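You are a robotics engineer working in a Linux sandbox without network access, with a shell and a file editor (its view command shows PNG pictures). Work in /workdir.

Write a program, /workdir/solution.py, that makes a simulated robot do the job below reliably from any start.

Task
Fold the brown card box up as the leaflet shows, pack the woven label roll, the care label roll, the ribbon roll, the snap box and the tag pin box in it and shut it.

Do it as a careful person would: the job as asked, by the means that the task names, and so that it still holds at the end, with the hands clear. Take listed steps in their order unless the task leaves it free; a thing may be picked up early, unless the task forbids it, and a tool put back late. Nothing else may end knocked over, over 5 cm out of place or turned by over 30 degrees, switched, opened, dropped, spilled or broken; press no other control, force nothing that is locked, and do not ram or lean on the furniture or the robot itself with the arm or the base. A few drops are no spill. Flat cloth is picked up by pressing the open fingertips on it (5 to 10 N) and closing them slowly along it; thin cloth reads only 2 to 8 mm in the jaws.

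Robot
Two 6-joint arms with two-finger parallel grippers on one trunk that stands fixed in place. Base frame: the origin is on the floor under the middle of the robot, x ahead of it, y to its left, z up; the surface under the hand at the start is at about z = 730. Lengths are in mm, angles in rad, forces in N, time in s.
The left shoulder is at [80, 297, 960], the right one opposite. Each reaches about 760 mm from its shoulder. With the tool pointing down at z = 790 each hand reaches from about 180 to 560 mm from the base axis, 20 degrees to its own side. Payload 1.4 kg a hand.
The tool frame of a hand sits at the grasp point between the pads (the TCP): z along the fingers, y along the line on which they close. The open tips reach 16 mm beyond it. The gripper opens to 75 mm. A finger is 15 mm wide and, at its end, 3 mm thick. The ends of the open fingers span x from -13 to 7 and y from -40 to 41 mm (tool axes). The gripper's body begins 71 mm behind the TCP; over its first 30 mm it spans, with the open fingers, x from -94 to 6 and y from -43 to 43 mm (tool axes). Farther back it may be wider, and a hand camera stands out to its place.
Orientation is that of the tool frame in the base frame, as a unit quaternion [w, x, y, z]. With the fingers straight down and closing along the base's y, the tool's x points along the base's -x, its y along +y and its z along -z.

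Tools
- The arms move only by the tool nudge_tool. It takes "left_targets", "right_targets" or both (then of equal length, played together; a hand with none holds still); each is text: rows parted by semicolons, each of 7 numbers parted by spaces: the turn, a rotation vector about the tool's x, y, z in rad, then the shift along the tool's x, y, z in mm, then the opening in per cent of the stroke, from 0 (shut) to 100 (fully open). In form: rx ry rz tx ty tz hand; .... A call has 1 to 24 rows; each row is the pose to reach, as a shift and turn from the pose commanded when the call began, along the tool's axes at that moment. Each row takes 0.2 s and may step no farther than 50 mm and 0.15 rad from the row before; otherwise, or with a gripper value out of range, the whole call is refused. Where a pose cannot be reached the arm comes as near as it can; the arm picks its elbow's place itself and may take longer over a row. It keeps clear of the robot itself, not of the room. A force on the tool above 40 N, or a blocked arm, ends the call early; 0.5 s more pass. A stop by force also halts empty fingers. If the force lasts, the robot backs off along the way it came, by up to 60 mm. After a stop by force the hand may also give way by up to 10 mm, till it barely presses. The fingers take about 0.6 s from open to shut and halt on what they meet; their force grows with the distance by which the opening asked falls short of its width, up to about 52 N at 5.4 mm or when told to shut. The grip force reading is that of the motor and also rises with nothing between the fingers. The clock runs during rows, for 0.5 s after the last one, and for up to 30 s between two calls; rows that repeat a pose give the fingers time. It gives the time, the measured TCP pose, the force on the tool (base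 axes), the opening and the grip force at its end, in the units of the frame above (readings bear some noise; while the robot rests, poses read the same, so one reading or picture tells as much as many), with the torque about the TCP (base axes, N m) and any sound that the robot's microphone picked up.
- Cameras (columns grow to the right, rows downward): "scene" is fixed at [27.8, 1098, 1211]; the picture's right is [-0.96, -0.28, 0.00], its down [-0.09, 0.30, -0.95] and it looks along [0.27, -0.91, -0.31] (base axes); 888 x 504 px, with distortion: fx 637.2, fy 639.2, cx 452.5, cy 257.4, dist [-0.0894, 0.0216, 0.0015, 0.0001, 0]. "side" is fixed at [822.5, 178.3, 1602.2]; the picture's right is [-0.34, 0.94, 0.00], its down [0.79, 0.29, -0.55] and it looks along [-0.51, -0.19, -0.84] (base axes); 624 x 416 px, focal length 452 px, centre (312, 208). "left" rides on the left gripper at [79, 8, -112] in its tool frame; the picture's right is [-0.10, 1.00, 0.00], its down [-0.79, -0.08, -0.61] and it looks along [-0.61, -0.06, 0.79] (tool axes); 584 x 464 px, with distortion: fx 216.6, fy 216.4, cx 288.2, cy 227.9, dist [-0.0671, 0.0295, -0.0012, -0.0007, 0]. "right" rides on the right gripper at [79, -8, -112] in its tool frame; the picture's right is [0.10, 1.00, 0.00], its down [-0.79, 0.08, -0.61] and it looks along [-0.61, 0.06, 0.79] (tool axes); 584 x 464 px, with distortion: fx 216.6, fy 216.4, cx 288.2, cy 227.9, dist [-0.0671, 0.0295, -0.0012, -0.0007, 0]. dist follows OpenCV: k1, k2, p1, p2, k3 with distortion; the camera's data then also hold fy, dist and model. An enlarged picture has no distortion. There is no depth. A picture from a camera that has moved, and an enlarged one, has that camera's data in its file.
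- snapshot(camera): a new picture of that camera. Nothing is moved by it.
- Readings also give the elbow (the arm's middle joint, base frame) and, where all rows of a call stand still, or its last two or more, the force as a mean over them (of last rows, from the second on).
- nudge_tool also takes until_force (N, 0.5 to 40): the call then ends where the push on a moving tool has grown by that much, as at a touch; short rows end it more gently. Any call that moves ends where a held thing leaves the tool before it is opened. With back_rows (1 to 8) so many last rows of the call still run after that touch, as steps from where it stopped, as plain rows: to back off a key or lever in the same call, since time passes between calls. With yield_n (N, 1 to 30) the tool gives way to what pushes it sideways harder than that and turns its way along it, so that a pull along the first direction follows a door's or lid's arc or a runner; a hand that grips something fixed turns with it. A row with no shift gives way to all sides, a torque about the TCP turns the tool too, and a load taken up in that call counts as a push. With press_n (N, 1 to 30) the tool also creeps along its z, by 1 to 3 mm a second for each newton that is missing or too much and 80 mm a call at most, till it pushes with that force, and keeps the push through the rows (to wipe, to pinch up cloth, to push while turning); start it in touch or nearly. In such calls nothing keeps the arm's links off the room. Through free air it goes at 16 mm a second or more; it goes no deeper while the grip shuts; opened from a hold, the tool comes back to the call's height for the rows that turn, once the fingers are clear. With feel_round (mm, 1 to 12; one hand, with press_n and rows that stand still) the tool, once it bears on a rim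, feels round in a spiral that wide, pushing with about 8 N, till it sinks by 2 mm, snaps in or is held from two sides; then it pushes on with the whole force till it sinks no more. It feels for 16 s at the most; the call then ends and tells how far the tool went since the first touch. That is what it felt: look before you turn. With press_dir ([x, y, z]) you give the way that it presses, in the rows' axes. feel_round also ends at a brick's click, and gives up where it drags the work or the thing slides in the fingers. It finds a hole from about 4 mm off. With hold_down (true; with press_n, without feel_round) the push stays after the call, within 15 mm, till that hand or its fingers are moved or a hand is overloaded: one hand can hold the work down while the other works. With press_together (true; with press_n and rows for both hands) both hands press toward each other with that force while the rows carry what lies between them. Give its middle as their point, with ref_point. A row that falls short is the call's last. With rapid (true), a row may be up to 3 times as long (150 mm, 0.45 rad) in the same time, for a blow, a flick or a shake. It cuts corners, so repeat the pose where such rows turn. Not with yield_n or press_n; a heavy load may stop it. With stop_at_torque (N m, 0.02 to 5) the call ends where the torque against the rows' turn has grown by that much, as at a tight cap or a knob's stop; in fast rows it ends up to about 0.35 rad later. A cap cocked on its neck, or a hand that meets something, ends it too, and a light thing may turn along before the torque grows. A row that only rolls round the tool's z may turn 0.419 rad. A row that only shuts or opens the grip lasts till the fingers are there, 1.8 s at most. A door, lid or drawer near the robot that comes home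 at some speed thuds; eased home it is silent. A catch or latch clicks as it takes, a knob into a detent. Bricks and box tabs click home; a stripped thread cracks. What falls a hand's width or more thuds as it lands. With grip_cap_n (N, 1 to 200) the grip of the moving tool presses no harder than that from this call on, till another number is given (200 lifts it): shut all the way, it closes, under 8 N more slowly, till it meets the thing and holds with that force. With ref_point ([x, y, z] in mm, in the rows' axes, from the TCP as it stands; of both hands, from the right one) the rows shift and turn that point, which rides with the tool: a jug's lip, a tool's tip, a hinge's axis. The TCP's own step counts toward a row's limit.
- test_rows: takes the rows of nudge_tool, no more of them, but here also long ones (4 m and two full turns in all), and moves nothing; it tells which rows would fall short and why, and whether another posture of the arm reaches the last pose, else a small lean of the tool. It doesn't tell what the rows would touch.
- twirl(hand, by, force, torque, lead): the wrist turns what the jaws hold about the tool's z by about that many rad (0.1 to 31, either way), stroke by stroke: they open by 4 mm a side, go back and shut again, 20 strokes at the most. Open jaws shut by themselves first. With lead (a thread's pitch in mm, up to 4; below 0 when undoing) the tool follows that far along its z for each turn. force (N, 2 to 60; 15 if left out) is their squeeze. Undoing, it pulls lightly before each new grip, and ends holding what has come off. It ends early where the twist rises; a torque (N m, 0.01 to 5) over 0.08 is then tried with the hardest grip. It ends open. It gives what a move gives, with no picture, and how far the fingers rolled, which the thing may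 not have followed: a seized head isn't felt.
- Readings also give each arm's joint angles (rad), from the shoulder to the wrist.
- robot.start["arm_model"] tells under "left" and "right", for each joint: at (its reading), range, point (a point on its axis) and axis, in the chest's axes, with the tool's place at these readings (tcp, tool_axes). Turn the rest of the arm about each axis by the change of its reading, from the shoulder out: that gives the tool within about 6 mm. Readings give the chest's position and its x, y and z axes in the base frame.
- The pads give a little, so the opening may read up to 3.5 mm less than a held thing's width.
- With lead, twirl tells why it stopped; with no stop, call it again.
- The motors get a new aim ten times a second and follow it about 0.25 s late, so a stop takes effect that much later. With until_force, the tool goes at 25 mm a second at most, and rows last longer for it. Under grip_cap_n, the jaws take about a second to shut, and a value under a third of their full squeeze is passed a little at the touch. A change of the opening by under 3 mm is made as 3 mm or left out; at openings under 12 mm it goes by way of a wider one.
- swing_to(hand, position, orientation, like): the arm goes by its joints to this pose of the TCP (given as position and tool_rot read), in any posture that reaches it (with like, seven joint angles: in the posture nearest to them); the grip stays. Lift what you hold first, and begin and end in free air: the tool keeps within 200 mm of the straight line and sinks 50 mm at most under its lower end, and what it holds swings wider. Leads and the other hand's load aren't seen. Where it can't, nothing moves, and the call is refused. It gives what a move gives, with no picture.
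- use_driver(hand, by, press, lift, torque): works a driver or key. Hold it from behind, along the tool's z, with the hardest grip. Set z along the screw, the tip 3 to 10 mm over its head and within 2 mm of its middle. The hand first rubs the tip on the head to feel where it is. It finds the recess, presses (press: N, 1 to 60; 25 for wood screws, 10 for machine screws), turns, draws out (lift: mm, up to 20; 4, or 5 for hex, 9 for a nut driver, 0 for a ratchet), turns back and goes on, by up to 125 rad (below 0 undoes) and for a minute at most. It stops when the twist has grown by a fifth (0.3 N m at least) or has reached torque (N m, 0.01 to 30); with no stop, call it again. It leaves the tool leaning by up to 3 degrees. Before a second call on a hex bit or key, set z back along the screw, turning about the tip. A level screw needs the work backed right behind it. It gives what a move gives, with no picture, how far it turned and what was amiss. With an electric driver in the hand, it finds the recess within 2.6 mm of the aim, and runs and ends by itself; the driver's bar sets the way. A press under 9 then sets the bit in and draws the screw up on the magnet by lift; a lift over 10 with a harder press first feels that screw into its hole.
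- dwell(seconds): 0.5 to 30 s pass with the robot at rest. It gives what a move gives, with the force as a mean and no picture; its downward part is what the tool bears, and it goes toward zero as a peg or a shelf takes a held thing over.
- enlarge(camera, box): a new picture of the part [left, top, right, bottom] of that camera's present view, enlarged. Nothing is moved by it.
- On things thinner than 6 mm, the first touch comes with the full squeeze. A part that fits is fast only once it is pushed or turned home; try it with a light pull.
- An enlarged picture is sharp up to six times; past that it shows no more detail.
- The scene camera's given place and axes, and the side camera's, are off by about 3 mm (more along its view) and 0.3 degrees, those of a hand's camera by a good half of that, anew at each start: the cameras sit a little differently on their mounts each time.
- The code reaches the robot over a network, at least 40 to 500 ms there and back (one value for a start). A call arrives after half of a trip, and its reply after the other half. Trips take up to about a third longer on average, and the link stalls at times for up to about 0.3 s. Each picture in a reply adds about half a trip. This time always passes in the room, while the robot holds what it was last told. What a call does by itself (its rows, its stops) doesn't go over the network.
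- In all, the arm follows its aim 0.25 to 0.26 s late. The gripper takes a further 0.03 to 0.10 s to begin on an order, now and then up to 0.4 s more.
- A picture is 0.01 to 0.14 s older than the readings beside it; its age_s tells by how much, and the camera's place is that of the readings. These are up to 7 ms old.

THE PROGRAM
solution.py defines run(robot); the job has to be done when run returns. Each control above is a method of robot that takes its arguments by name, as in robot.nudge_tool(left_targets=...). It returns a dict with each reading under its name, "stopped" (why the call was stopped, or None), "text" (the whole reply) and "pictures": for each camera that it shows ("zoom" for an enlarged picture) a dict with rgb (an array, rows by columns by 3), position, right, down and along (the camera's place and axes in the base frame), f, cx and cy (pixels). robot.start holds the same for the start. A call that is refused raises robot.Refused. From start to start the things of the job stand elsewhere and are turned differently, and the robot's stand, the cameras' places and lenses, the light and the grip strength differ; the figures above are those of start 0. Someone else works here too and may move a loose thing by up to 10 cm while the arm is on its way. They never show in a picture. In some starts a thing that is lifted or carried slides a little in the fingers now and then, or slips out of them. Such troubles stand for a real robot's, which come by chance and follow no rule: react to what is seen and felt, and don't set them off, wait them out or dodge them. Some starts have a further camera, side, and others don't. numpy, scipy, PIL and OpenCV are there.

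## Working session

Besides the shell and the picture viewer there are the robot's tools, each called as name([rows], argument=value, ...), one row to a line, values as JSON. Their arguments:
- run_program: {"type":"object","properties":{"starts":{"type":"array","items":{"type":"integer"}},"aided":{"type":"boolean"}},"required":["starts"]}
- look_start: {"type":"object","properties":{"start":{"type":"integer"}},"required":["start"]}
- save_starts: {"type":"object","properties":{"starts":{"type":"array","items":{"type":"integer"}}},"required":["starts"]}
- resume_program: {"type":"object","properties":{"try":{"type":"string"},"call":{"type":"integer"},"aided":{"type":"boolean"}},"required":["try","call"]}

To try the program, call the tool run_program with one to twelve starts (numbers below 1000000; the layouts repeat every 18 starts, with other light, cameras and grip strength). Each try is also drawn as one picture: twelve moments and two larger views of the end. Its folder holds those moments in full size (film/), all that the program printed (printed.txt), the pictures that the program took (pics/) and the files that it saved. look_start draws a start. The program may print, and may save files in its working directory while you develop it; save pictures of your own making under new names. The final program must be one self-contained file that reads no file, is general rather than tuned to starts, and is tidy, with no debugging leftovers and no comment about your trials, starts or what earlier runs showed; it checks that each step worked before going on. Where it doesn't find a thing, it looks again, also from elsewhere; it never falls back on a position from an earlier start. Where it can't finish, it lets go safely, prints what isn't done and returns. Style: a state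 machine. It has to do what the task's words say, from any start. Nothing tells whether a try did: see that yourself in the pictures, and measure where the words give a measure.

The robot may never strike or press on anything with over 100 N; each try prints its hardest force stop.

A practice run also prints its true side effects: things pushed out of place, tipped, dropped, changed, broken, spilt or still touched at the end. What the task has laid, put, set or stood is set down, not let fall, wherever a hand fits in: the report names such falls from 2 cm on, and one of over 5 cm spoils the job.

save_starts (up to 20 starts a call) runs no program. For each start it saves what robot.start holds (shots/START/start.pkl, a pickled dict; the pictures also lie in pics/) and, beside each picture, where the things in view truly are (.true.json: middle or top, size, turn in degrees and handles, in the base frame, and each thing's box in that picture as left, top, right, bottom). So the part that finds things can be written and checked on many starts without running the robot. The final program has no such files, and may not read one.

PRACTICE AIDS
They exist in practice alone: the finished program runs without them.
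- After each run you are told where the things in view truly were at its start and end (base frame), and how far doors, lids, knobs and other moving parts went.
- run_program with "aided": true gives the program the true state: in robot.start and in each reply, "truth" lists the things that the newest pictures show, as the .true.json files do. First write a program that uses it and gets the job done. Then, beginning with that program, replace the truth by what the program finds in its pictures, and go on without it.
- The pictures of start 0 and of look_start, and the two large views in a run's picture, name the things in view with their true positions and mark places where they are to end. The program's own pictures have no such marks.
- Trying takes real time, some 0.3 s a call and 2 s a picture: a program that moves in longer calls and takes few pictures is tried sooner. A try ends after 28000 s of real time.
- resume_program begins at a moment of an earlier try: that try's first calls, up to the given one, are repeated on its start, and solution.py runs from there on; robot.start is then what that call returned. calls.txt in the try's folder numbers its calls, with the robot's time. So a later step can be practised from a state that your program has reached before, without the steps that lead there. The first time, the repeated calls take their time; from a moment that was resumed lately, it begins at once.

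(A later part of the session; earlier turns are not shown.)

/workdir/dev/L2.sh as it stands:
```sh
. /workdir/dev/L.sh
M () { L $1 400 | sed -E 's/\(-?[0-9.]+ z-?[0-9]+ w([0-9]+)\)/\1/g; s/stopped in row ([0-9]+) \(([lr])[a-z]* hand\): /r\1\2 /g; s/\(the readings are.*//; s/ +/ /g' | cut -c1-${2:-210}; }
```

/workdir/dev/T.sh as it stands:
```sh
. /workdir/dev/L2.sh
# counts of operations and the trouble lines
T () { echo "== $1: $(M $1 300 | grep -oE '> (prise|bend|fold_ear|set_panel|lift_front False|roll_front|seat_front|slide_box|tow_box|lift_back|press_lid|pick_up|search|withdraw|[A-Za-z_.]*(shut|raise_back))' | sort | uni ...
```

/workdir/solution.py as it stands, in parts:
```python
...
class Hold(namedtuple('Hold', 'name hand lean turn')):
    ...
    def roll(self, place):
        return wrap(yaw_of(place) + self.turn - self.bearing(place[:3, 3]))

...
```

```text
truly, at the start (base frame, mm): brown card box middle [379.0, 28.0, 731.0], turned 177.0 degrees; woven label roll middle [491.0, -284.0, 739.0], turned 12.0 degrees; brown card box inside top [379.0, 26.0, 733.0], turned 177.0 degrees; care label roll middle [602.0, -163.0, 740.0], turned -83.0 degrees; ribbon roll middle [576.0, 24.0, 738.0], turned -171.0 degrees; snap box middle [693.0, 242.0, 740.0], turned 122.0 degrees; tag pin box middle [600.0, 124.0, 740.0], turned -125.0 degrees; brown card box lid middle [371.0, -145.0, 731.0], turned to -0.0 degrees (shut 90.0, open 0.0); brown card box right lid wing middle [262.0, -143.0, 731.0], turned to 0.0 degrees (shut 90.0, open 0.0); brown card box back wall middle [375.0, -62.0, 731.0], turned to -0.0 degrees (shut 90.0, open 0.0); brown card box right back ear middle [256.0, -55.0, 731.0], turned to 0.0 degrees (shut 90.0, open 0.0); spare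 label bundle middle [335.0, 522.0, 742.0], turned -84.0 degrees; brown card box lid flap middle [367.0, -225.0, 731.0], turned to 0.0 degrees (shut 90.0, open 0.0); brown card box right side middle [260.0, 33.0, 731.0], turned to 0.0 degrees (shut 90.0, open 0.0); small square tray middle [370.0, 410.0, 741.0], turned -90.0 degrees; thread reel middle [415.0, 520.0, 757.0], turned 90.0 degrees
truly, at the end (base frame, mm): brown card box middle [387.0, 32.0, 731.0], turned -175.0 degrees; woven label roll middle [334.0, 1.0, 742.0], turned 61.0 degrees; brown card box inside top [388.0, 30.0, 733.0], turned -175.0 degrees; care label roll middle [388.0, 0.0, 743.0], turned -64.0 degrees; ribbon roll middle [444.0, 10.0, 741.0], turned -122.0 degrees; snap box middle [344.0, 57.0, 743.0], turned 7.0 degrees; tag pin box middle [420.0, 60.0, 743.0], turned -176.0 degrees; small square tray middle [370.0, 410.0, 741.0], turned -90.0 degrees; spare label bundle middle [335.0, 522.0, 742.0], turned -84.0 degrees; thread reel middle [415.0, 520.0, 757.0], turned 90.0 degrees; brown card box wall top middle [382.0, 95.0, 777.0], turned to 88.2 degrees (shut 90.0, open 0.0); brown card box right front ear middle [315.0, 90.0, 754.0], turned to 89.6 degrees (shut 90.0, open 0.0); brown card box front wall middle [382.0, 98.0, 754.0], turned to 89.3 degrees (shut 90.0, open 0.0); brown card box inner wall middle [383.0, 91.0, 755.0], turned to 90.8 degrees (shut 90.0, open 0.0); brown card box lid flap middle [383.0, 87.0, 752.0], turned to 84.2 degrees (shut 90.0, open 0.0); brown card box left front ear middle [450.0, 100.0, 754.0], turned to 89.6 degrees (shut 90.0, open 0.0)
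truly, parts that move: brown card box lid turns from 90 (shut) to 0 (open) degrees: -0 at the start, -0.5 to 95.3 on the way, 95.3 at the end; brown card box right lid wing turns from 90 (shut) to 0 (open) degrees: 0 at the start, 0 to 172 on the way, 89.3 at the end; brown card box back wall turns from 90 (shut) to 0 (open) degrees: -0 at the start, -1.6 to 90.6 on the way, 87.4 at the end; brown card box right back ear turns from 90 (shut) to 0 (open) degrees: 0 at the start, -28.5 to 171.5 on the way, 89.4 at the end; brown card box lid flap turns from 90 (shut) to 0 (open) degrees: 0 at the start, 0 to 120.5 on the way, 84.2 at the end; brown card box right side turns from 90 (shut) to 0 (open) degrees: 0 at the start, 0 to 149.7 on the way, 89.6 at the end; brown card box wall top turns from 90 (shut) to 0 (open) degrees: -0 at the start, -0.5 to 98.9 on the way, 88.2 at the end; brown card box front wall turns from 90 (shut) to 0 (open) degrees: -0 at the start, -0.1 to 90.8 on the way, 89.3 at the end

start 131: the program ran to its end; ended at 1269 s after 727 calls; force stops 0; side effects: none; picture: runs/157_start131/film.png
truly, at the start (base frame, mm): brown card box middle [327.0, 156.0, 731.0], turned 165.0 degrees; woven label roll middle [448.0, -174.0, 739.0], turned -93.0 degrees; brown card box inside top [327.0, 154.0, 733.0], turned 165.0 degrees; care label roll middle [504.0, -13.0, 740.0], turned 75.0 degrees; ribbon roll middle [549.0, 76.0, 738.0], turned 100.0 degrees; snap box middle [524.0, 168.0, 740.0], turned 53.0 degrees; tag pin box middle [537.0, 279.0, 740.0], turned 174.0 degrees; brown card box front wall middle [350.0, 242.0, 731.0], turned to -0.0 degrees (shut 90.0, open 0.0); brown card box lid flap middle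 [263.0, -89.0, 731.0], turned to 0.0 degrees (shut 90.0, open 0.0); brown card box lid middle [283.0, -12.0, 731.0], turned to -0.0 degrees (shut 90.0, open 0.0); brown card box wall top middle [356.0, 267.0, 731.0], turned to -0.0 degrees (shut 90.0, open 0.0); brown card box inner wall middle [363.0, 292.0, 731.0], turned to 0.0 degrees (shut 90.0, open 0.0); brown card box right front ear middle [235.0, 275.0, 731.0], turned to -0.0 degrees (shut 90.0, open 0.0); brown card box left lid wing middle [387.0, -42.0, 731.0], turned to 0.0 degrees (shut 90.0, open 0.0); brown card box right lid wing middle [177.0, 13.0, 731.0], turned to 0.0 degrees (shut 90.0, open 0.0); brown card box right side middle [212.0, 186.0, 731.0], turned to 0.0 degrees (shut 90.0, open 0.0)
truly, at the end (base frame, mm): brown card box middle [396.0, 29.0, 731.0], turned -175.0 degrees; woven label roll middle [340.0, -2.0, 742.0], turned 134.0 degrees; brown card box inside top [396.0, 27.0, 733.0], turned -175.0 degrees; care label roll middle [393.0, -1.0, 743.0], turned -177.0 degrees; ribbon roll middle [450.0, 4.0, 741.0], turned 41.0 degrees; snap box middle [353.0, 49.0, 743.0], turned -176.0 degrees; tag pin box middle [428.0, 61.0, 743.0], turned 4.0 degrees; small square tray middle [270.0, 510.0, 741.0], turned -90.0 degrees; brown card box wall top middle [391.0, 92.0, 777.0], turned to 89.4 degrees (shut 90.0, open 0.0); brown card box right front ear middle [323.0, 86.0, 754.0], turned to 89.6 degrees (shut 90.0, open 0.0); brown card box front wall middle [390.0, 95.0, 754.0], turned to 89.4 degrees (shut 90.0, open 0.0); brown card box inner wall middle [391.0, 88.0, 754.0], turned to 90.3 degrees (shut 90.0, open 0.0); brown card box lid flap middle [391.0, 84.0, 752.0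], turned to 83.2 degrees (shut 90.0, open 0.0); folded yellow t-shirt middle [475.0, 550.0, 761.0], turned -89.0 degrees; thread reel middle [315.0, 620.0, 757.0], turned 90.0 degrees; brown card box left front ear middle [458.0, 97.0, 754.0], turned to 89.6 degrees (shut 90.0, open 0.0)
truly, parts that move: brown card box front wall turns from 90 (shut) to 0 (open) degrees: -0 at the start, -0.3 to 90.9 on the way, 89.4 at the end; brown card box lid flap turns from 90 (shut) to 0 (open) degrees: 0 at the start, 0 to 110.3 on the way, 83.2 at the end; brown card box lid turns from 90 (shut) to 0 (open) degrees: -0 at the start, -5.1 to 95.7 on the way, 95.7 at the end; brown card box wall top turns from 90 (shut) to 0 (open) degrees: -0 at the start, -0.2 to 98.8 on the way, 89.4 at the end; brown card box inner wall turns from 90 (shut) to 0 (open) degrees: 0 at the start, 0 to 101.1 on the way, 90.3 at the end; brown card box right front ear turns from 90 (shut) to 0 (open) degrees: -0 at the start, -78.8 to 161 on the way, 89.6 at the end; brown card box left lid wing turns from 90 (shut) to 0 (open) degrees: 0 at the start, 0 to 172 on the way, 96.8 at the end; brown card box right lid wing turns from 90 (shut) to 0 (open) degrees: 0 at the start, 0 to 172 on the way, 89.5 at the end

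start 132: the program ran to its end; ended at 1393 s after 750 calls; force stops 0; side effects: none; picture: runs/157_start132/film.png
truly, at the start (base frame, mm): brown card box middle [326.0, 84.0, 731.0], turned 149.0 degrees; woven label roll middle [503.0, -228.0, 739.0], turned -2.0 degrees; brown card box inside top [325.0, 82.0, 733.0], turned 149.0 degrees; care label roll middle [425.0, -132.0, 740.0], turned 92.0 degrees; ribbon roll middle [533.0, -12.0, 738.0], turned 151.0 degrees; snap box middle [551.0, 72.0, 740.0], turned 71.0 degrees; tag pin box middle [546.0, 266.0, 740.0], turned -179.0 degrees; brown card box front wall middle [372.0, 161.0, 731.0], turned to -0.0 degrees (shut 90.0, open 0.0); brown card box left lid wing middle [330.0, -123.0, 731.0], turned to 0.0 degrees (shut 90.0, open 0.0); brown card box wall top middle [385.0, 183.0, 731.0], turned to -0.0 degrees (shut 90.0, open 0.0); brown card box left back ear middle [383.0, -53.0, 731.0], turned to 0.0 degrees (shut 90.0, open 0.0); brown card box inner wall middle [398.0, 205.0, 731.0], turned to -0.0 degrees (shut 90.0, open 0.0); brown card box lid middle [238.0, -65.0, 731.0], turned to -0.0 degrees (shut 90.0, open 0.0); brown card box back wall middle [281.0, 7.0, 731.0], turned to -0.0 degrees (shut 90.0, open 0.0); brown card box left front ear middle [475.0, 102.0, 731.0], turned to -0.0 degrees (shut 90.0, open 0.0); brown card box right front ear middle [271.0, 223.0, 731.0], turned to -0.0 degrees (shut 90.0, open 0.0)
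truly, at the end (base frame, mm): brown card box middle [377.0, 31.0, 731.0], turned -176.0 degrees; woven label roll middle [323.0, 2.0, 742.0], turned 17.0 degrees; brown card box inside top [377.0, 29.0, 733.0], turned -176.0 degrees; care label roll middle [375.0, 2.0, 743.0], turned -98.0 degrees; ribbon roll middle [436.0, 6.0, 741.0], turned 96.0 degrees; snap box middle [336.0, 58.0, 743.0], turned 4.0 degrees; tag pin box middle [412.0, 59.0, 743.0], turned -176.0 degrees; small square tray middle [270.0, 410.0, 741.0], turned -90.0 degrees; thread reel middle [315.0, 520.0, 757.0], turned 90.0 degrees; folded yellow t-shirt middle [475.0, 451.0, 761.0], turned -89.0 degrees; spare label bundle middle [235.0, 522.0, 742.0], turned -84.0 degrees; brown card box wall top middle [372.0, 95.0, 777.0], turned to 88.6 degrees (shut 90.0, open 0.0); folded yellow t-shirt middle [485.0, 455.0, 740.0], turned -91.0 degrees; brown card box front wall middle [372.0, 98.0, 754.0], turned to 89.3 degrees (shut 90.0, open 0.0); brown card box inner wall middle [373.0, 91.0, 755.0], turned to 90.5 degrees (shut 90.0, open 0.0); brown card box lid flap middle [373.0, 86.0, 752.0], turned to 84.1 degrees (shut 90.0, open 0.0)
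truly, parts that move: brown card box front wall turns from 90 (shut) to 0 (open) degrees: -0 at the start, -0.1 to 91 on the way, 89.3 at the end; brown card box left lid wing turns from 90 (shut) to 0 (open) degrees: 0 at the start, -0.1 to 172 on the way, 96.7 at the end; brown card box wall top turns from 90 (shut) to 0 (open) degrees: -0 at the start, -0.5 to 99.2 on the way, 88.6 at the end; brown card box left back ear turns from 90 (shut) to 0 (open) degrees: 0 at the start, -24.7 to 154.6 on the way, 89.4 at the end; brown card box inner wall turns from 90 (shut) to 0 (open) degrees: -0 at the start, -0.5 to 101.6 on the way, 90.5 at the end; brown card box lid turns from 90 (shut) to 0 (open) degrees: -0 at the start, -1.9 to 95.5 on the way, 95.5 at the end; brown card box back wall turns from 90 (shut) to 0 (open) degrees: -0 at the start, -1 to 90.6 on the way, 87.4 at the end; brown card box left front ear turns from 90 (shut) to 0 (open) degrees: -0 at the start, -24.5 to 164 on the way, 89.6 at the end

start 133: the program ran to its end; ended at 1256 s after 696 calls; force stops 0; side effects: none; picture: runs/157_start133/film.png
truly, at the start (base frame, mm): brown card box middle [428.0, -28.0, 731.0], turned -174.0 degrees; woven label roll middle [641.0, 102.0, 739.0], turned -88.0 degrees; brown card box inside top [428.0, -30.0, 733.0], turned -174.0 degrees; care label roll middle [599.0, -294.0, 740.0], turned 52.0 degrees; ribbon roll middle [630.0, -89.0, 738.0], turned 119.0 degrees; snap box middle [524.0, 220.0, 740.0], turned 90.0 degrees; tag pin box middle [632.0, -18.0, 740.0], turned 92.0 degrees; brown card box right back ear middle [319.0, -129.0, 731.0], turned to 0.0 degrees (shut 90.0, open 0.0); brown card box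 right lid wing middle [338.0, -215.0, 731.0], turned to 0.0 degrees (shut 90.0, open 0.0); spare label bundle middle [335.0, 472.0, 742.0], turned -84.0 degrees; brown card box right side middle [309.0, -41.0, 731.0], turned to 0.0 degrees (shut 90.0, open 0.0); thread reel middle [415.0, 470.0, 757.0], turned 90.0 degrees; brown card box back wall middle [437.0, -117.0, 731.0], turned to -0.0 degrees (shut 90.0, open 0.0); brown card box lid middle [446.0, -201.0, 731.0], turned to -0.0 degrees (shut 90.0, open 0.0); small square tray middle [370.0, 360.0, 741.0], turned -90.0 degrees; brown card box right front ear middle [300.0, 50.0, 731.0], turned to -0.0 degrees (shut 90.0, open 0.0)
truly, at the end (base frame, mm): brown card box middle [379.0, 21.0, 731.0], turned -177.0 degrees; woven label roll middle [375.0, -2.0, 742.0], turned -147.0 degrees; brown card box inside top [379.0, 19.0, 733.0], turned -177.0 degrees; care label roll middle [437.0, -6.0, 743.0], turned 26.0 degrees; ribbon roll middle [324.0, -9.0, 741.0], turned 63.0 degrees; snap box middle [335.0, 48.0, 743.0], turned 5.0 degrees; tag pin box middle [415.0, 51.0, 743.0], turned 6.0 degrees; small square tray middle [370.0, 360.0, 741.0], turned -90.0 degrees; spare label bundle middle [335.0, 472.0, 742.0], turned -84.0 degrees; thread reel middle [415.0, 470.0, 757.0], turned 90.0 degrees; brown card box wall top middle [376.0, 84.0, 777.0], turned to 88.0 degrees (shut 90.0, open 0.0); brown card box right front ear middle [308.0, 81.0, 754.0], turned to 89.6 degrees (shut 90.0, open 0.0); brown card box front wall middle [375.0, 88.0, 754.0], turned to 89.4 degrees (shut 90.0, open 0.0); brown card box inner wall middle [376.0, 81.0, 755.0], turned to 91.3 degrees (shut 90.0, open 0.0);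 brown card box lid flap middle [376.0, 76.0, 752.0], turned to 83.7 degrees (shut 90.0, open 0.0); brown card box right back ear middle [312.0, -46.0, 754.0], turned to 89.5 degrees (shut 90.0, open 0.0)
truly, parts that move: brown card box right back ear turns from 90 (shut) to 0 (open) degrees: 0 at the start, -28.4 to 172 on the way, 89.5 at the end; brown card box right lid wing turns from 90 (shut) to 0 (open) degrees: 0 at the start, 0 to 172 on the way, 90 at the end; brown card box right side turns from 90 (shut) to 0 (open) degrees: 0 at the start, 0 to 149.7 on the way, 90.5 at the end; brown card box back wall turns from 90 (shut) to 0 (open) degrees: -0 at the start, -1.4 to 90.6 on the way, 87.4 at the end; brown card box lid turns from 90 (shut) to 0 (open) degrees: -0 at the start, -5.1 to 95.6 on the way, 95.6 at the end; brown card box right front ear turns from 90 (shut) to 0 (open) degrees: -0 at the start, -28.3 to 166.5 on the way, 89.6 at the end; brown card box wall top turns from 90 (shut) to 0 (open) degrees: -0 at the start, -0.2 to 98.5 on the way, 88 at the end; brown card box front wall turns from 90 (shut) to 0 (open) degrees: -0 at the start, -0.1 to 92.4 on the way, 89.4 at the end

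start 134: the program ran to its end; ended at 1356 s after 707 calls; force stops 0; side effects: none; picture: runs/157_start134/film.png
truly, at the start (base frame, mm): brown card box middle [393.0, 201.0, 731.0], turned 152.0 degrees; woven label roll middle [548.0, -100.0, 739.0], turned -9.0 degrees; brown card box inside top [392.0, 200.0, 733.0], turned 152.0 degrees; care label roll middle [549.0, 34.0, 740.0], turned 64.0 degrees; ribbon roll middle [640.0, 119.0, 738.0], turned -74.0 degrees; snap box middle [622.0, 363.0, 740.0], turned -149.0 degrees; tag pin box middle [557.0, 140.0, 740.0], turned 65.0 degrees; brown card box lid flap middle [276.0, -23.0, 731.0], turned to 0.0 degrees (shut 90.0, open 0.0); brown card box left lid wing middle [408.0, -5.0, 731.0], turned to 0.0 degrees (shut 90.0, open 0.0); brown card box lid middle [313.0, 48.0, 731.0], turned to -0.0 degrees (shut 90.0, open 0.0); brown card box left back ear middle [457.0, 68.0, 731.0], turned to 0.0 degrees (shut 90.0, open 0.0); brown card box back wall middle [351.0, 122.0, 731.0], turned to -0.0 degrees (shut 90.0, open 0.0); brown card box right side middle [287.0, 256.0, 731.0], turned to 0.0 degrees (shut 90.0, open 0.0); brown card box right lid wing middle [215.0, 95.0, 731.0], turned to 0.0 degrees (shut 90.0, open 0.0); brown card box right back ear middle [246.0, 178.0, 731.0], turned to 0.0 degrees (shut 90.0, open 0.0); brown card box right front ear middle [329.0, 338.0, 731.0], turned to -0.0 degrees (shut 90.0, open 0.0)
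truly, at the end (base frame, mm): brown card box middle [378.0, 24.0, 731.0], turned -177.0 degrees; woven label roll middle [322.0, -5.0, 742.0], turned -6.0 degrees; brown card box inside top [378.0, 22.0, 733.0], turned -177.0 degrees; care label roll middle [379.0, -6.0, 743.0], turned 52.0 degrees; ribbon roll middle [437.0, 2.0, 741.0], turned -41.0 degrees; snap box middle [335.0, 50.0, 743.0], turned 3.0 degrees; tag pin box middle [412.0, 53.0, 743.0], turned 3.0 degrees; small square tray middle [320.0, 510.0, 741.0], turned -90.0 degrees; brown card box wall top middle [375.0, 88.0, 777.0], turned to 88.2 degrees (shut 90.0, open 0.0); brown card box right front ear middle [307.0, 84.0, 754.0], turned to 89.6 degrees (shut 90.0, open 0.0); brown card box front wall middle [375.0, 91.0, 754.0], turned to 89.3 degrees (shut 90.0, open 0.0); brown card box inner wall middle [375.0, 84.0, 755.0], turned to 90.9 degrees (shut 90.0, open 0.0); brown card box lid flap middle [375.0, 79.0, 753.0], turned to 84.6 degrees (shut 90.0, open 0.0); brown card box left front ear middle [443.0, 91.0, 754.0], turned to 89.6 degrees (shut 90.0, open 0.0); brown card box right back ear middle [310.0, -43.0, 754.0], turned to 89.5 degrees (shut 90.0, open 0.0); thread reel middle [365.0, 620.0, 757.0], turned 90.0 degrees
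truly, parts that move: brown card box lid flap turns from 90 (shut) to 0 (open) degrees: 0 at the start, 0 to 126.2 on the way, 84.6 at the end; brown card box left lid wing turns from 90 (shut) to 0 (open) degrees: 0 at the start, 0 to 172 on the way, 95.5 at the end; brown card box lid turns from 90 (shut) to 0 (open) degrees: -0 at the start, -4.7 to 95 on the way, 95 at the end; brown card box left back ear turns from 90 (shut) to 0 (open) degrees: 0 at the start, -11.1 to 156.1 on the way, 89.4 at the end; brown card box back wall turns from 90 (shut) to 0 (open) degrees: -0 at the start, -2.2 to 90.6 on the way, 87.4 at the end; brown card box right side turns from 90 (shut) to 0 (open) degrees: 0 at the start, 0 to 148.6 on the way, 89.8 at the end; brown card box right lid wing turns from 90 (shut) to 0 (open) degrees: 0 at the start, 0 to 172 on the way, 89.8 at the end; brown card box right back ear turns from 90 (shut) to 0 (open) degrees: 0 at the start, -26 to 169 on the way, 89.5 at the end

start 135: the program ran to its end; ended at 1305 s after 713 calls; force stops 0; side effects: none; picture: runs/157_start135/film.png
truly, at the start (base frame, mm): brown card box middle [417.0, 161.0, 731.0], turned 155.0 degrees; woven label roll middle [667.0, -96.0, 739.0], turned -137.0 degrees; brown card box inside top [416.0, 160.0, 733.0], turned 155.0 degrees; care label roll middle [659.0, 0.0, 740.0], turned 82.0 degrees; ribbon roll middle [518.0, -154.0, 738.0], turned 57.0 degrees; snap box middle [638.0, 89.0, 740.0], turned 14.0 degrees; tag pin box middle [667.0, 268.0, 740.0], turned 68.0 degrees; brown card box lid flap middle [309.0, -67.0, 731.0], turned to 0.0 degrees (shut 90.0, open 0.0); brown card box right side middle [309.0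, 212.0, 731.0], turned to 0.0 degrees (shut 90.0, open 0.0); brown card box right front ear middle [348.0, 295.0, 731.0], turned to -0.0 degrees (shut 90.0, open 0.0); brown card box right back ear middle [272.0, 132.0, 731.0], turned to 0.0 degrees (shut 90.0, open 0.0); brown card box lid middle [343.0, 5.0, 731.0], turned to -0.0 degrees (shut 90.0, open 0.0); brown card box front wall middle [455.0, 242.0, 731.0], turned to -0.0 degrees (shut 90.0, open 0.0); brown card box back wall middle [379.0, 81.0, 731.0], turned to -0.0 degrees (shut 90.0, open 0.0); brown card box left lid wing middle [440.0, -44.0, 731.0], turned to 0.0 degrees (shut 90.0, open 0.0); brown card box wall top middle [466.0, 266.0, 731.0], turned to -0.0 degrees (shut 90.0, open 0.0)
truly, at the end (base frame, mm): brown card box middle [380.0, 31.0, 731.0], turned -177.0 degrees; woven label roll middle [381.0, 5.0, 742.0], turned -119.0 degrees; brown card box inside top [380.0, 29.0, 733.0], turned -177.0 degrees; care label roll middle [437.0, 7.0, 743.0], turned 55.0 degrees; ribbon roll middle [326.0, 3.0, 741.0], turned 38.0 degrees; snap box middle [339.0, 55.0, 743.0], turned 5.0 degrees; tag pin box middle [414.0, 59.0, 743.0], turned 2.0 degrees; small square tray middle [370.0, 510.0, 741.0], turned -90.0 degrees; brown card box wall top middle [377.0, 94.0, 777.0], turned to 87.6 degrees (shut 90.0, open 0.0); brown card box right front ear middle [309.0, 91.0, 754.0], turned to 89.6 degrees (shut 90.0, open 0.0); brown card box front wall middle [377.0, 97.0, 754.0], turned to 89.3 degrees (shut 90.0, open 0.0); brown card box inner wall middle [377.0, 90.0, 755.0], turned to 91.5 degrees (shut 90.0, open 0.0); brown card box lid flap middle [377.0, 86.0, 752.0], turned to 84.1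 degrees (shut 90.0, open 0.0); brown card box left front ear middle [445.0, 97.0, 754.0], turned to 89.6 degrees (shut 90.0, open 0.0); brown card box right back ear middle [312.0, -36.0, 754.0], turned to 89.5 degrees (shut 90.0, open 0.0); brown card box right side middle [284.0, 26.0, 754.0], turned to 90.2 degrees (shut 90.0, open 0.0)
truly, parts that move: brown card box lid flap turns from 90 (shut) to 0 (open) degrees: 0 at the start, 0 to 116.6 on the way, 84.1 at the end; brown card box right side turns from 90 (shut) to 0 (open) degrees: 0 at the start, 0 to 161.3 on the way, 90.2 at the end; brown card box right front ear turns from 90 (shut) to 0 (open) degrees: -0 at the start, -78.9 to 166.3 on the way, 89.6 at the end; brown card box right back ear turns from 90 (shut) to 0 (open) degrees: 0 at the start, -78.8 to 169.4 on the way, 89.5 at the end; brown card box lid turns from 90 (shut) to 0 (open) degrees: -0 at the start, -0.6 to 95.5 on the way, 95.5 at the end; brown card box front wall turns from 90 (shut) to 0 (open) degrees: -0 at the start, -0.2 to 90.8 on the way, 89.3 at the end; brown card box back wall turns from 90 (shut) to 0 (open) degrees: -0 at the start, -1.3 to 90.6 on the way, 87.4 at the end; brown card box left lid wing turns from 90 (shut) to 0 (open) degrees: 0 at the start, 0 to 172 on the way, 96.5 at the end
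```

```bash
cd /workdir; cp -r src v/src20b; python3 build.py final; cp solution.py v/checkpoint3.py
. dev/T.sh; for r in runs/157_*; do T $r 170; done
```

```text
3487 lines; long: []
== runs/157_start124: bend7 fold_ear6 lift_back1 lift_front2 pick_up7 prise5 roll_front1 search1 seat_front1 set_panel2 slide_box5 tow_box3 DONE 737 1287.4
== runs/157_start125: bend5 fold_ear4 lift_back1 lift_front1 pick_up6 prise5 roll_front1 search1 seat_front1 set_panel2 slide_box4 tow_box3 DONE 633 1240.9
== runs/157_start126: bend6 fold_ear6 lift_back1 lift_front1 pick_up9 prise5 roll_front2 search1 seat_front2 set_panel2 slide_box4 tow_box4 withdraw1 DONE 777 1298.6
[377]> roll_front L s25 (-15,0,1,0) R s17 gap27 @392 heard: click, click STOP@394 r2r the force
front: stopped: r2r the force on the tool passed its limit at 40 N 
== runs/157_start127: bend7 fold_ear5 lift_back1 lift_front1 pick_up9 prise5 roll_front1 search1 seat_front1 set_panel2 slide_box5 tow_box3 withdraw1 DONE 734 1323.3
[186]> bend left side 170 L s22 (25,-0.15,1,0.12) R s25 gap29 SHORT@194 9
sides: a pose was out of reach
== runs/157_start128: bend6 fold_ear7 lift_back1 lift_front1 pick_up8 prise5 roll_front1 search2 seat_front1 set_panel2 slide_box5 tow_box3 withdraw1 DONE 735 1374.8
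> pick_up (snap box,left,0,4.71) MISS@637 sb MISS@637 sb
pack: the snap box is not where it was
== runs/157_start129: bend6 fold_ear5 lift_back1 lift_front1 pick_up8 prise5 roll_front2 search1 seat_front1 set_panel2 slide_box4 tow_box3 DONE 717 1442.0
== runs/157_start130: bend7 fold_ear7 lift_back1 lift_front1 pick_up7 prise5 roll_front1 search1 seat_front1 set_panel2 slide_box4 tow_box3 withdraw1 DONE 723 1324.3
[140]> bend left side 170 L s20 (0,-0.15,1,0.12) R s25 gap31 BLOCK [5 11 20 -5 -11 5] [2 -2 11 -11 1 2] STOP@148 r4l the arm wa
sides: stopped: r4l the arm was blocked (hand on something outside); the commanded pose is now the measured one
== runs/157_start131: bend5 fold_ear5 lift_back1 lift_front1 pick_up12 prise5 roll_front1 search2 seat_front1 set_panel2 slide_box4 tow_box3 withdraw3 DONE 727 1268.7
> set_down way n23 zmax59 s25 to [468 -305 730] 
clear: stopped: r8r the held thing left the tool; the commanded pose is now the measured one
> pick_up (woven label roll,right,0,0.262) ISS@110 wlr
clear: the woven label roll has moved
> pick_up (woven label roll,right,0,0.524) 
clear: the woven label roll has moved
== runs/157_start132: bend5 fold_ear7 lift_back1 lift_front1 pick_up10 prise5 roll_front1 search1 seat_front1 set_panel2 slide_box5 tow_box4 withdraw1 DONE 750 1392.6
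> pick_up (ribbon roll,right,24,0.524) MISS@641 rr
pack: the ribbon roll has moved
== runs/157_start133: bend5 fold_ear7 lift_back1 lift_front1 pick_up7 prise5 roll_front1 search1 seat_front1 set_panel2 slide_box4 tow_box3 withdraw1 DONE 696 1255.9
> pick_up (woven label roll,left,37,6.02) MISS@516 wlr
pack: the woven label roll has moved
== runs/157_start134: bend5 fold_ear5 lift_back1 lift_front1 pick_up9 prise5 roll_front1 search1 seat_front1 set_panel2 slide_box5 tow_box3 withdraw1 DONE 707 1355.5
> pick_up (tag pin box,left,16,4.71) MISS@42 tpb
clear: the tag pin box has moved
== runs/157_start135: bend5 fold_ear5 lift_back1 lift_front1 pick_up10 prise5 roll_front1 search1 seat_front1 set_panel2 slide_box5 tow_box3 withdraw1 DONE 713 1304.8
> pick_up (ribbon roll,right,0,5.24) ISS@42 rr 
clear: the ribbon roll has moved
```

```bash
cd /workdir; sed -n 1,60p solution.py; python3 - <<'EOF'
import ast,re,collections
src=open('/workdir/solution.py').read();t=ast.parse(src)
names=collections.Counter(re.findall(r'[A-Za-z_]\w*',src))
defs=[n.name for n in ast.walk(t) if isinstance(n,(ast.FunctionDef,ast.ClassDef))]
tops=[x.id for n in t.body if isinstance(n,ast.Assign) for tt in n.targets for x in ast.walk(tt) if isinstance(x,ast.Name)]
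print('unused',[d for d in defs+tops if names[d]<2 and not d.startswith('__')])
for f in ast.walk(t):
    if isinstance(f,ast.FunctionDef):
        st={x.id for x in ast.walk(f) if isinstance(x,ast.Name) and isinstance(x.ctx,ast.Store)}|{a.arg for a in f.args.args}
        ld={x.id for x in ast.walk(f) if isinstance(x,ast.Name) and isinstance(x.ctx,ast.Load)}
        u=st-ld-{'_','self'}
        if u: print(f.name,u)
print(re.findall(r'.*(?:open\(|truth|pickle|sleep|debug|TODO|trial|start \d).*',src))
print(max(len(l) for l in src.split('\n')),len(src))
EOF
python3 -m pyflakes solution.py 2>&1 | head
```

```text
"""Fold the brown card box, pack the three rolls and the two small boxes in it, and shut it.

Lengths are in mm, forces in N, arm angles in rad and crease angles in degrees (0 is flat).
The arms are soft, so a push is made by commanding the joints past the pose by load over stiffness.
Folded card springs back to about 0.6 of its fold, so a crease that has to stand is overfolded.
"""

import re
from collections import Counter, namedtuple
from contextlib import suppress
from functools import cached_property
from itertools import product

import cv2
import numpy as np
from scipy.spatial import KDTree
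from scipy.spatial.distance import cdist
from scipy.spatial.transform import Rotation

HANDS = ('left', 'right')
OTHER = {'left': 'right', 'right': 'left'}
MIRROR = {'left': -1.0, 'right': 1.0}
TABLE = 730.0
UP = np.array([0, 0, 1.0])
OPEN = 75.0


class Trouble(Exception):
    """A step could not go on as planned."""


class Moved(Trouble):
    """A thing is no longer where the step was planned for it."""


# ------------------------------------------------------------------------------------------------------------
# Geometry
# ------------------------------------------------------------------------------------------------------------


def unit(v):
    v = np.asarray(v, float)
    return v / np.linalg.norm(v)


def wrap(angle):
    return (angle + np.pi) % (2 * np.pi) - np.pi


def cos_sin(degrees):
    return np.cos(np.radians(degrees)), np.sin(np.radians(degrees))


def rot_x(a):
    c, s = np.cos(a), np.sin(a)
    return np.array([[1, 0, 0], [0, c, -s], [0, s, c]])


def rot_y(a):
    c, s = np.cos(a), np.sin(a)
unused []
['        trials = [((), [i for name in creases for i in CARRIED[name]], 1.5), ((), (), 4)]', "        trials += [(rest, (), 4) for rest in LID_RESTS if 'back' in creases]", '        for rest, ignored, spread in trials * bool(creases):']
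110 149883
python3.13: No module named pyflakes
```

```bash
cd /workdir; sed -i 's/\btrials\b/guesses/g' src/5_cell.py; grep -n "guess" src/5_cell.py | cut -c1-120; python3 build.py dev calls=1500
```

```text
210:            for guess in(belief.locate(pictures,turn)[0],belief.part('box')):
211:                belief.restore(before);belief.expect('box',guess,[12,12,0.07])
277:        guesses=[((),[i for name in creases for i in CARRIED[name]],1.5),((),(),4)]
278:        guesses+=[(rest,(),4) for rest in LID_RESTS if 'back' in creases]
279:        for rest,ignored,spread in guesses*bool(creases):
3625 lines; long: []
```

run_program(starts=[136,137,138,139,140,141,142,143,155,156,157,159], aided=true)

```text
start 136: the program ran to its end; ended at 1375 s after 705 calls; force stops 0; side effects: none; picture: runs/158_start136/film.png
truly, at the start (base frame, mm): brown card box middle [418.0, -44.0, 731.0], turned 176.0 degrees; woven label roll middle [628.0, -319.0, 739.0], turned -4.0 degrees; brown card box inside top [418.0, -46.0, 733.0], turned 176.0 degrees; care label roll middle [598.0, -217.0, 740.0], turned 139.0 degrees; ribbon roll middle [644.0, 24.0, 738.0], turned -57.0 degrees; snap box middle [565.0, 168.0, 740.0], turned 119.0 degrees; tag pin box middle [660.0, 167.0, 740.0], turned 49.0 degrees; brown card box right lid wing middle [296.0, -212.0, 731.0], turned to 0.0 degrees (shut 90.0, open 0.0); brown card box lid middle [405.0, -217.0, 731.0], turned to -0.0 degrees (shut 90.0, open 0.0); brown card box right back ear middle [293.0, -124.0, 731.0], turned to 0.0 degrees (shut 90.0, open 0.0); brown card box lid flap middle [399.0, -296.0, 731.0], turned to 0.0 degrees (shut 90.0, open 0.0); brown card box back wall middle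 [411.0, -133.0, 731.0], turned to -0.0 degrees (shut 90.0, open 0.0); spare label bundle middle [385.0, 472.0, 742.0], turned -84.0 degrees; brown card box left lid wing middle [513.0, -228.0, 731.0], turned to 0.0 degrees (shut 90.0, open 0.0); brown card box right side middle [299.0, -35.0, 731.0], turned to 0.0 degrees (shut 90.0, open 0.0); small square tray middle [420.0, 360.0, 741.0], turned -90.0 degrees
truly, at the end (base frame, mm): brown card box middle [390.0, 23.0, 731.0], turned -179.0 degrees; woven label roll middle [387.0, -8.0, 742.0], turned 13.0 degrees; brown card box inside top [390.0, 22.0, 733.0], turned -179.0 degrees; care label roll middle [335.0, -4.0, 743.0], turned 97.0 degrees; ribbon roll middle [452.0, -2.0, 741.0], turned -37.0 degrees; tag pin box middle [425.0, 50.0, 743.0], turned 1.0 degrees; small square tray middle [420.0, 360.0, 741.0], turned -90.0 degrees; spare label bundle middle [385.0, 472.0, 742.0], turned -84.0 degrees; thread reel middle [465.0, 470.0, 757.0], turned 90.0 degrees; brown card box wall top middle [389.0, 87.0, 777.0], turned to 88.1 degrees (shut 90.0, open 0.0); brown card box front wall middle [389.0, 90.0, 754.0], turned to 89.4 degrees (shut 90.0, open 0.0); brown card box inner wall middle [389.0, 83.0, 755.0], turned to 91.2 degrees (shut 90.0, open 0.0); brown card box lid flap middle [389.0, 79.0, 752.0], turned to 83.8 degrees (shut 90.0, open 0.0); brown card box right back ear middle [321.0, -42.0, 754.0], turned to 90.0 degrees (shut 90.0, open 0.0); brown card box left front ear middle [457.0, 88.0, 754.0], turned to 89.6 degrees (shut 90.0, open 0.0); brown card box back wall middle [392.0, -44.0, 754.0], turned to 87.5 degrees (shut 90.0, open 0.0)
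truly, parts that move: brown card box right lid wing turns from 90 (shut) to 0 (open) degrees: 0 at the start, 0 to 172 on the way, 89.3 at the end; brown card box lid turns from 90 (shut) to 0 (open) degrees: -0 at the start, -7.6 to 95.6 on the way, 95.6 at the end; brown card box right back ear turns from 90 (shut) to 0 (open) degrees: 0 at the start, -27.1 to 168.7 on the way, 90 at the end; brown card box lid flap turns from 90 (shut) to 0 (open) degrees: 0 at the start, 0 to 107.1 on the way, 83.8 at the end; brown card box back wall turns from 90 (shut) to 0 (open) degrees: -0 at the start, -1.4 to 90.6 on the way, 87.5 at the end; brown card box left lid wing turns from 90 (shut) to 0 (open) degrees: 0 at the start, 0 to 172 on the way, 96.8 at the end; brown card box right side turns from 90 (shut) to 0 (open) degrees: 0 at the start, 0 to 149 on the way, 89.1 at the end; brown card box inner wall turns from 90 (shut) to 0 (open) degrees: 0 at the start, -0.2 to 111.1 on the way, 91.2 at the end

start 137: the program ran to its end; ended at 1594 s after 868 calls; force stops 0; side effects: none; picture: runs/158_start137/film.png
truly, at the start (base frame, mm): brown card box middle [371.0, 11.0, 731.0], turned -30.0 degrees; woven label roll middle [589.0, -211.0, 739.0], turned 108.0 degrees; brown card box inside top [372.0, 13.0, 733.0], turned -30.0 degrees; care label roll middle [623.0, -112.0, 740.0], turned -11.0 degrees; ribbon roll middle [588.0, 33.0, 738.0], turned -110.0 degrees; snap box middle [656.0, 255.0, 740.0], turned 94.0 degrees; tag pin box middle [681.0, 131.0, 740.0], turned -29.0 degrees; brown card box left lid wing middle [365.0, 218.0, 731.0], turned to 0.0 degrees (shut 90.0, open 0.0); brown card box left back ear middle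 [312.0, 148.0, 731.0], turned to 0.0 degrees (shut 90.0, open 0.0); brown card box lid middle [458.0, 162.0, 731.0], turned to -0.0 degrees (shut 90.0, open 0.0); brown card box lid flap middle [497.0, 230.0, 731.0], turned to 0.0 degrees (shut 90.0, open 0.0); brown card box back wall middle [416.0, 89.0, 731.0], turned to -0.0 degrees (shut 90.0, open 0.0); brown card box inner wall middle [301.0, -110.0, 731.0], turned to 0.0 degrees (shut 90.0, open 0.0); brown card box wall top middle [314.0, -88.0, 731.0], turned to -0.0 degrees (shut 90.0, open 0.0); brown card box front wall middle [327.0, -66.0, 731.0], turned to -0.0 degrees (shut 90.0, open 0.0); brown card box left side middle [268.0, 71.0, 731.0], turned to 0.0 degrees (shut 90.0, open 0.0)
truly, at the end (base frame, mm): brown card box middle [385.0, -35.0, 731.0], turned -7.0 degrees; woven label roll middle [386.0, -8.0, 742.0], turned 150.0 degrees; brown card box inside top [385.0, -33.0, 733.0], turned -7.0 degrees; care label roll middle [442.0, -15.0, 743.0], turned -2.0 degrees; ribbon roll middle [328.0, -1.0, 741.0], turned -101.0 degrees; snap box middle [342.0, -56.0, 743.0], turned -3.0 degrees; tag pin box middle [411.0, -61.0, 743.0], turned 173.0 degrees; small square tray middle [320.0, 410.0, 741.0], turned -90.0 degrees; thread reel middle [365.0, 520.0, 757.0], turned 90.0 degrees; brown card box wall top middle [377.0, -98.0, 777.0], turned to 88.5 degrees (shut 90.0, open 0.0); brown card box left front ear middle [310.0, -90.0, 754.0], turned to 89.6 degrees (shut 90.0, open 0.0); brown card box front wall middle [377.0, -101.0, 754.0], turned to 89.4 degrees (shut 90.0, open 0.0); brown card box inner wall middle [378.0, -94.0, 755.0], turned to 90.8 degrees (shut 90.0, open 0.0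); brown card box lid flap middle [378.0, -89.0, 752.0], turned to 83.7 degrees (shut 90.0, open 0.0); folded yellow t-shirt middle [525.0, 450.0, 761.0], turned -89.0 degrees; brown card box right front ear middle [445.0, -106.0, 754.0], turned to 89.6 degrees (shut 90.0, open 0.0)
truly, parts that move: brown card box left lid wing turns from 90 (shut) to 0 (open) degrees: 0 at the start, 0 to 172 on the way, 89.4 at the end; brown card box left back ear turns from 90 (shut) to 0 (open) degrees: 0 at the start, -77.3 to 168.1 on the way, 89.4 at the end; brown card box lid turns from 90 (shut) to 0 (open) degrees: -0 at the start, -2.6 to 95.6 on the way, 95.6 at the end; brown card box lid flap turns from 90 (shut) to 0 (open) degrees: 0 at the start, 0 to 111.2 on the way, 83.7 at the end; brown card box back wall turns from 90 (shut) to 0 (open) degrees: -0 at the start, -1.5 to 90.6 on the way, 87.4 at the end; brown card box inner wall turns from 90 (shut) to 0 (open) degrees: 0 at the start, 0 to 110.9 on the way, 90.8 at the end; brown card box wall top turns from 90 (shut) to 0 (open) degrees: -0 at the start, -0.2 to 98.8 on the way, 88.5 at the end; brown card box front wall turns from 90 (shut) to 0 (open) degrees: -0 at the start, -0.2 to 91 on the way, 89.4 at the end

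start 138: the program ran to its end; ended at 1315 s after 762 calls; force stops 0; side effects: none; picture: runs/158_start138/film.png
truly, at the start (base frame, mm): brown card box middle [439.0, -25.0, 731.0], turned -158.0 degrees; woven label roll middle [709.0, -210.0, 739.0], turned -125.0 degrees; brown card box inside top [440.0, -27.0, 733.0], turned -158.0 degrees; care label roll middle [714.0, -290.0, 740.0], turned -98.0 degrees; ribbon roll middle [704.0, -82.0, 738.0], turned 87.0 degrees; snap box middle [688.0, 78.0, 740.0], turned -137.0 degrees; tag pin box middle [585.0, 214.0, 740.0], turned 155.0 degrees; brown card box inner wall middle [387.0, 105.0, 731.0], turned to 0.0 degrees (shut 90.0, open 0.0); brown card box wall top middle [396.0, 82.0, 731.0], turned to -0.0 degrees (shut 90.0, open 0.0); brown card box front wall middle [406.0, 58.0, 731.0], turned to -0.0 degrees (shut 90.0, open 0.0); brown card box right front ear middle [294.0, 16.0, 731.0], turned to -0.0 degrees (shut 90.0, open 0.0); brown card box right back ear middle [361.0, -152.0, 731.0], turned to 0.0 degrees (shut 90.0, open 0.0); brown card box right side middle [328.0, -70.0, 731.0], turned to 0.0 degrees (shut 90.0, open 0.0); brown card box right lid wing middle [403.0, -229.0, 731.0], turned to 0.0 degrees (shut 90.0, open 0.0); brown card box left front ear middle [515.0, 104.0, 731.0], turned to -0.0 degrees (shut 90.0, open 0.0); brown card box back wall middle [472.0, -108.0, 731.0], turned to -0.0 degrees (shut 90.0, open 0.0)
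truly, at the end (base frame, mm): brown card box middle [394.0, 27.0, 731.0], turned -178.0 degrees; woven label roll middle [385.0, -6.0, 742.0], turned -121.0 degrees; brown card box inside top [394.0, 26.0, 733.0], turned -178.0 degrees; care label roll middle [449.0, -2.0, 743.0], turned -125.0 degrees; ribbon roll middle [338.0, -3.0, 741.0], turned 87.0 degrees; snap box middle [355.0, 50.0, 743.0], turned -180.0 degrees; tag pin box middle [431.0, 51.0, 743.0], turned -179.0 degrees; small square tray middle [420.0, 360.0, 741.0], turned -90.0 degrees; spare label bundle middle [385.0, 472.0, 742.0], turned -84.0 degrees; thread reel middle [465.0, 470.0, 757.0], turned 90.0 degrees; brown card box wall top middle [392.0, 91.0, 777.0], turned to 88.9 degrees (shut 90.0, open 0.0); brown card box right front ear middle [324.0, 89.0, 754.0], turned to 89.6 degrees (shut 90.0, open 0.0); brown card box front wall middle [392.0, 94.0, 754.0], turned to 89.3 degrees (shut 90.0, open 0.0); brown card box inner wall middle [392.0, 87.0, 755.0], turned to 90.2 degrees (shut 90.0, open 0.0); brown card box lid flap middle [392.0, 83.0, 754.0], turned to 85.1 degrees (shut 90.0, open 0.0); brown card box left front ear middle [460.0, 93.0, 754.0], turned to 89.6 degrees (shut 90.0, open 0.0)
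truly, parts that move: brown card box inner wall turns from 90 (shut) to 0 (open) degrees: 0 at the start, -0.6 to 108.7 on the way, 90.2 at the end; brown card box wall top turns from 90 (shut) to 0 (open) degrees: -0 at the start, -0.1 to 99.1 on the way, 88.9 at the end; brown card box front wall turns from 90 (shut) to 0 (open) degrees: -0 at the start, -0.3 to 91.9 on the way, 89.3 at the end; brown card box right front ear turns from 90 (shut) to 0 (open) degrees: -0 at the start, -27.5 to 163.3 on the way, 89.6 at the end; brown card box right back ear turns from 90 (shut) to 0 (open) degrees: 0 at the start, -27.6 to 172 on the way, 89.5 at the end; brown card box right side turns from 90 (shut) to 0 (open) degrees: 0 at the start, 0 to 149.2 on the way, 89.5 at the end; brown card box right lid wing turns from 90 (shut) to 0 (open) degrees: 0 at the start, 0 to 172 on the way, 90.3 at the end; brown card box left front ear turns from 90 (shut) to 0 (open) degrees: -0 at the start, -31 to 155.7 on the way, 89.6 at the end

start 139: the program ran to its end; ended at 1249 s after 726 calls; force stops 0; side effects: none; picture: runs/158_start139/film.png
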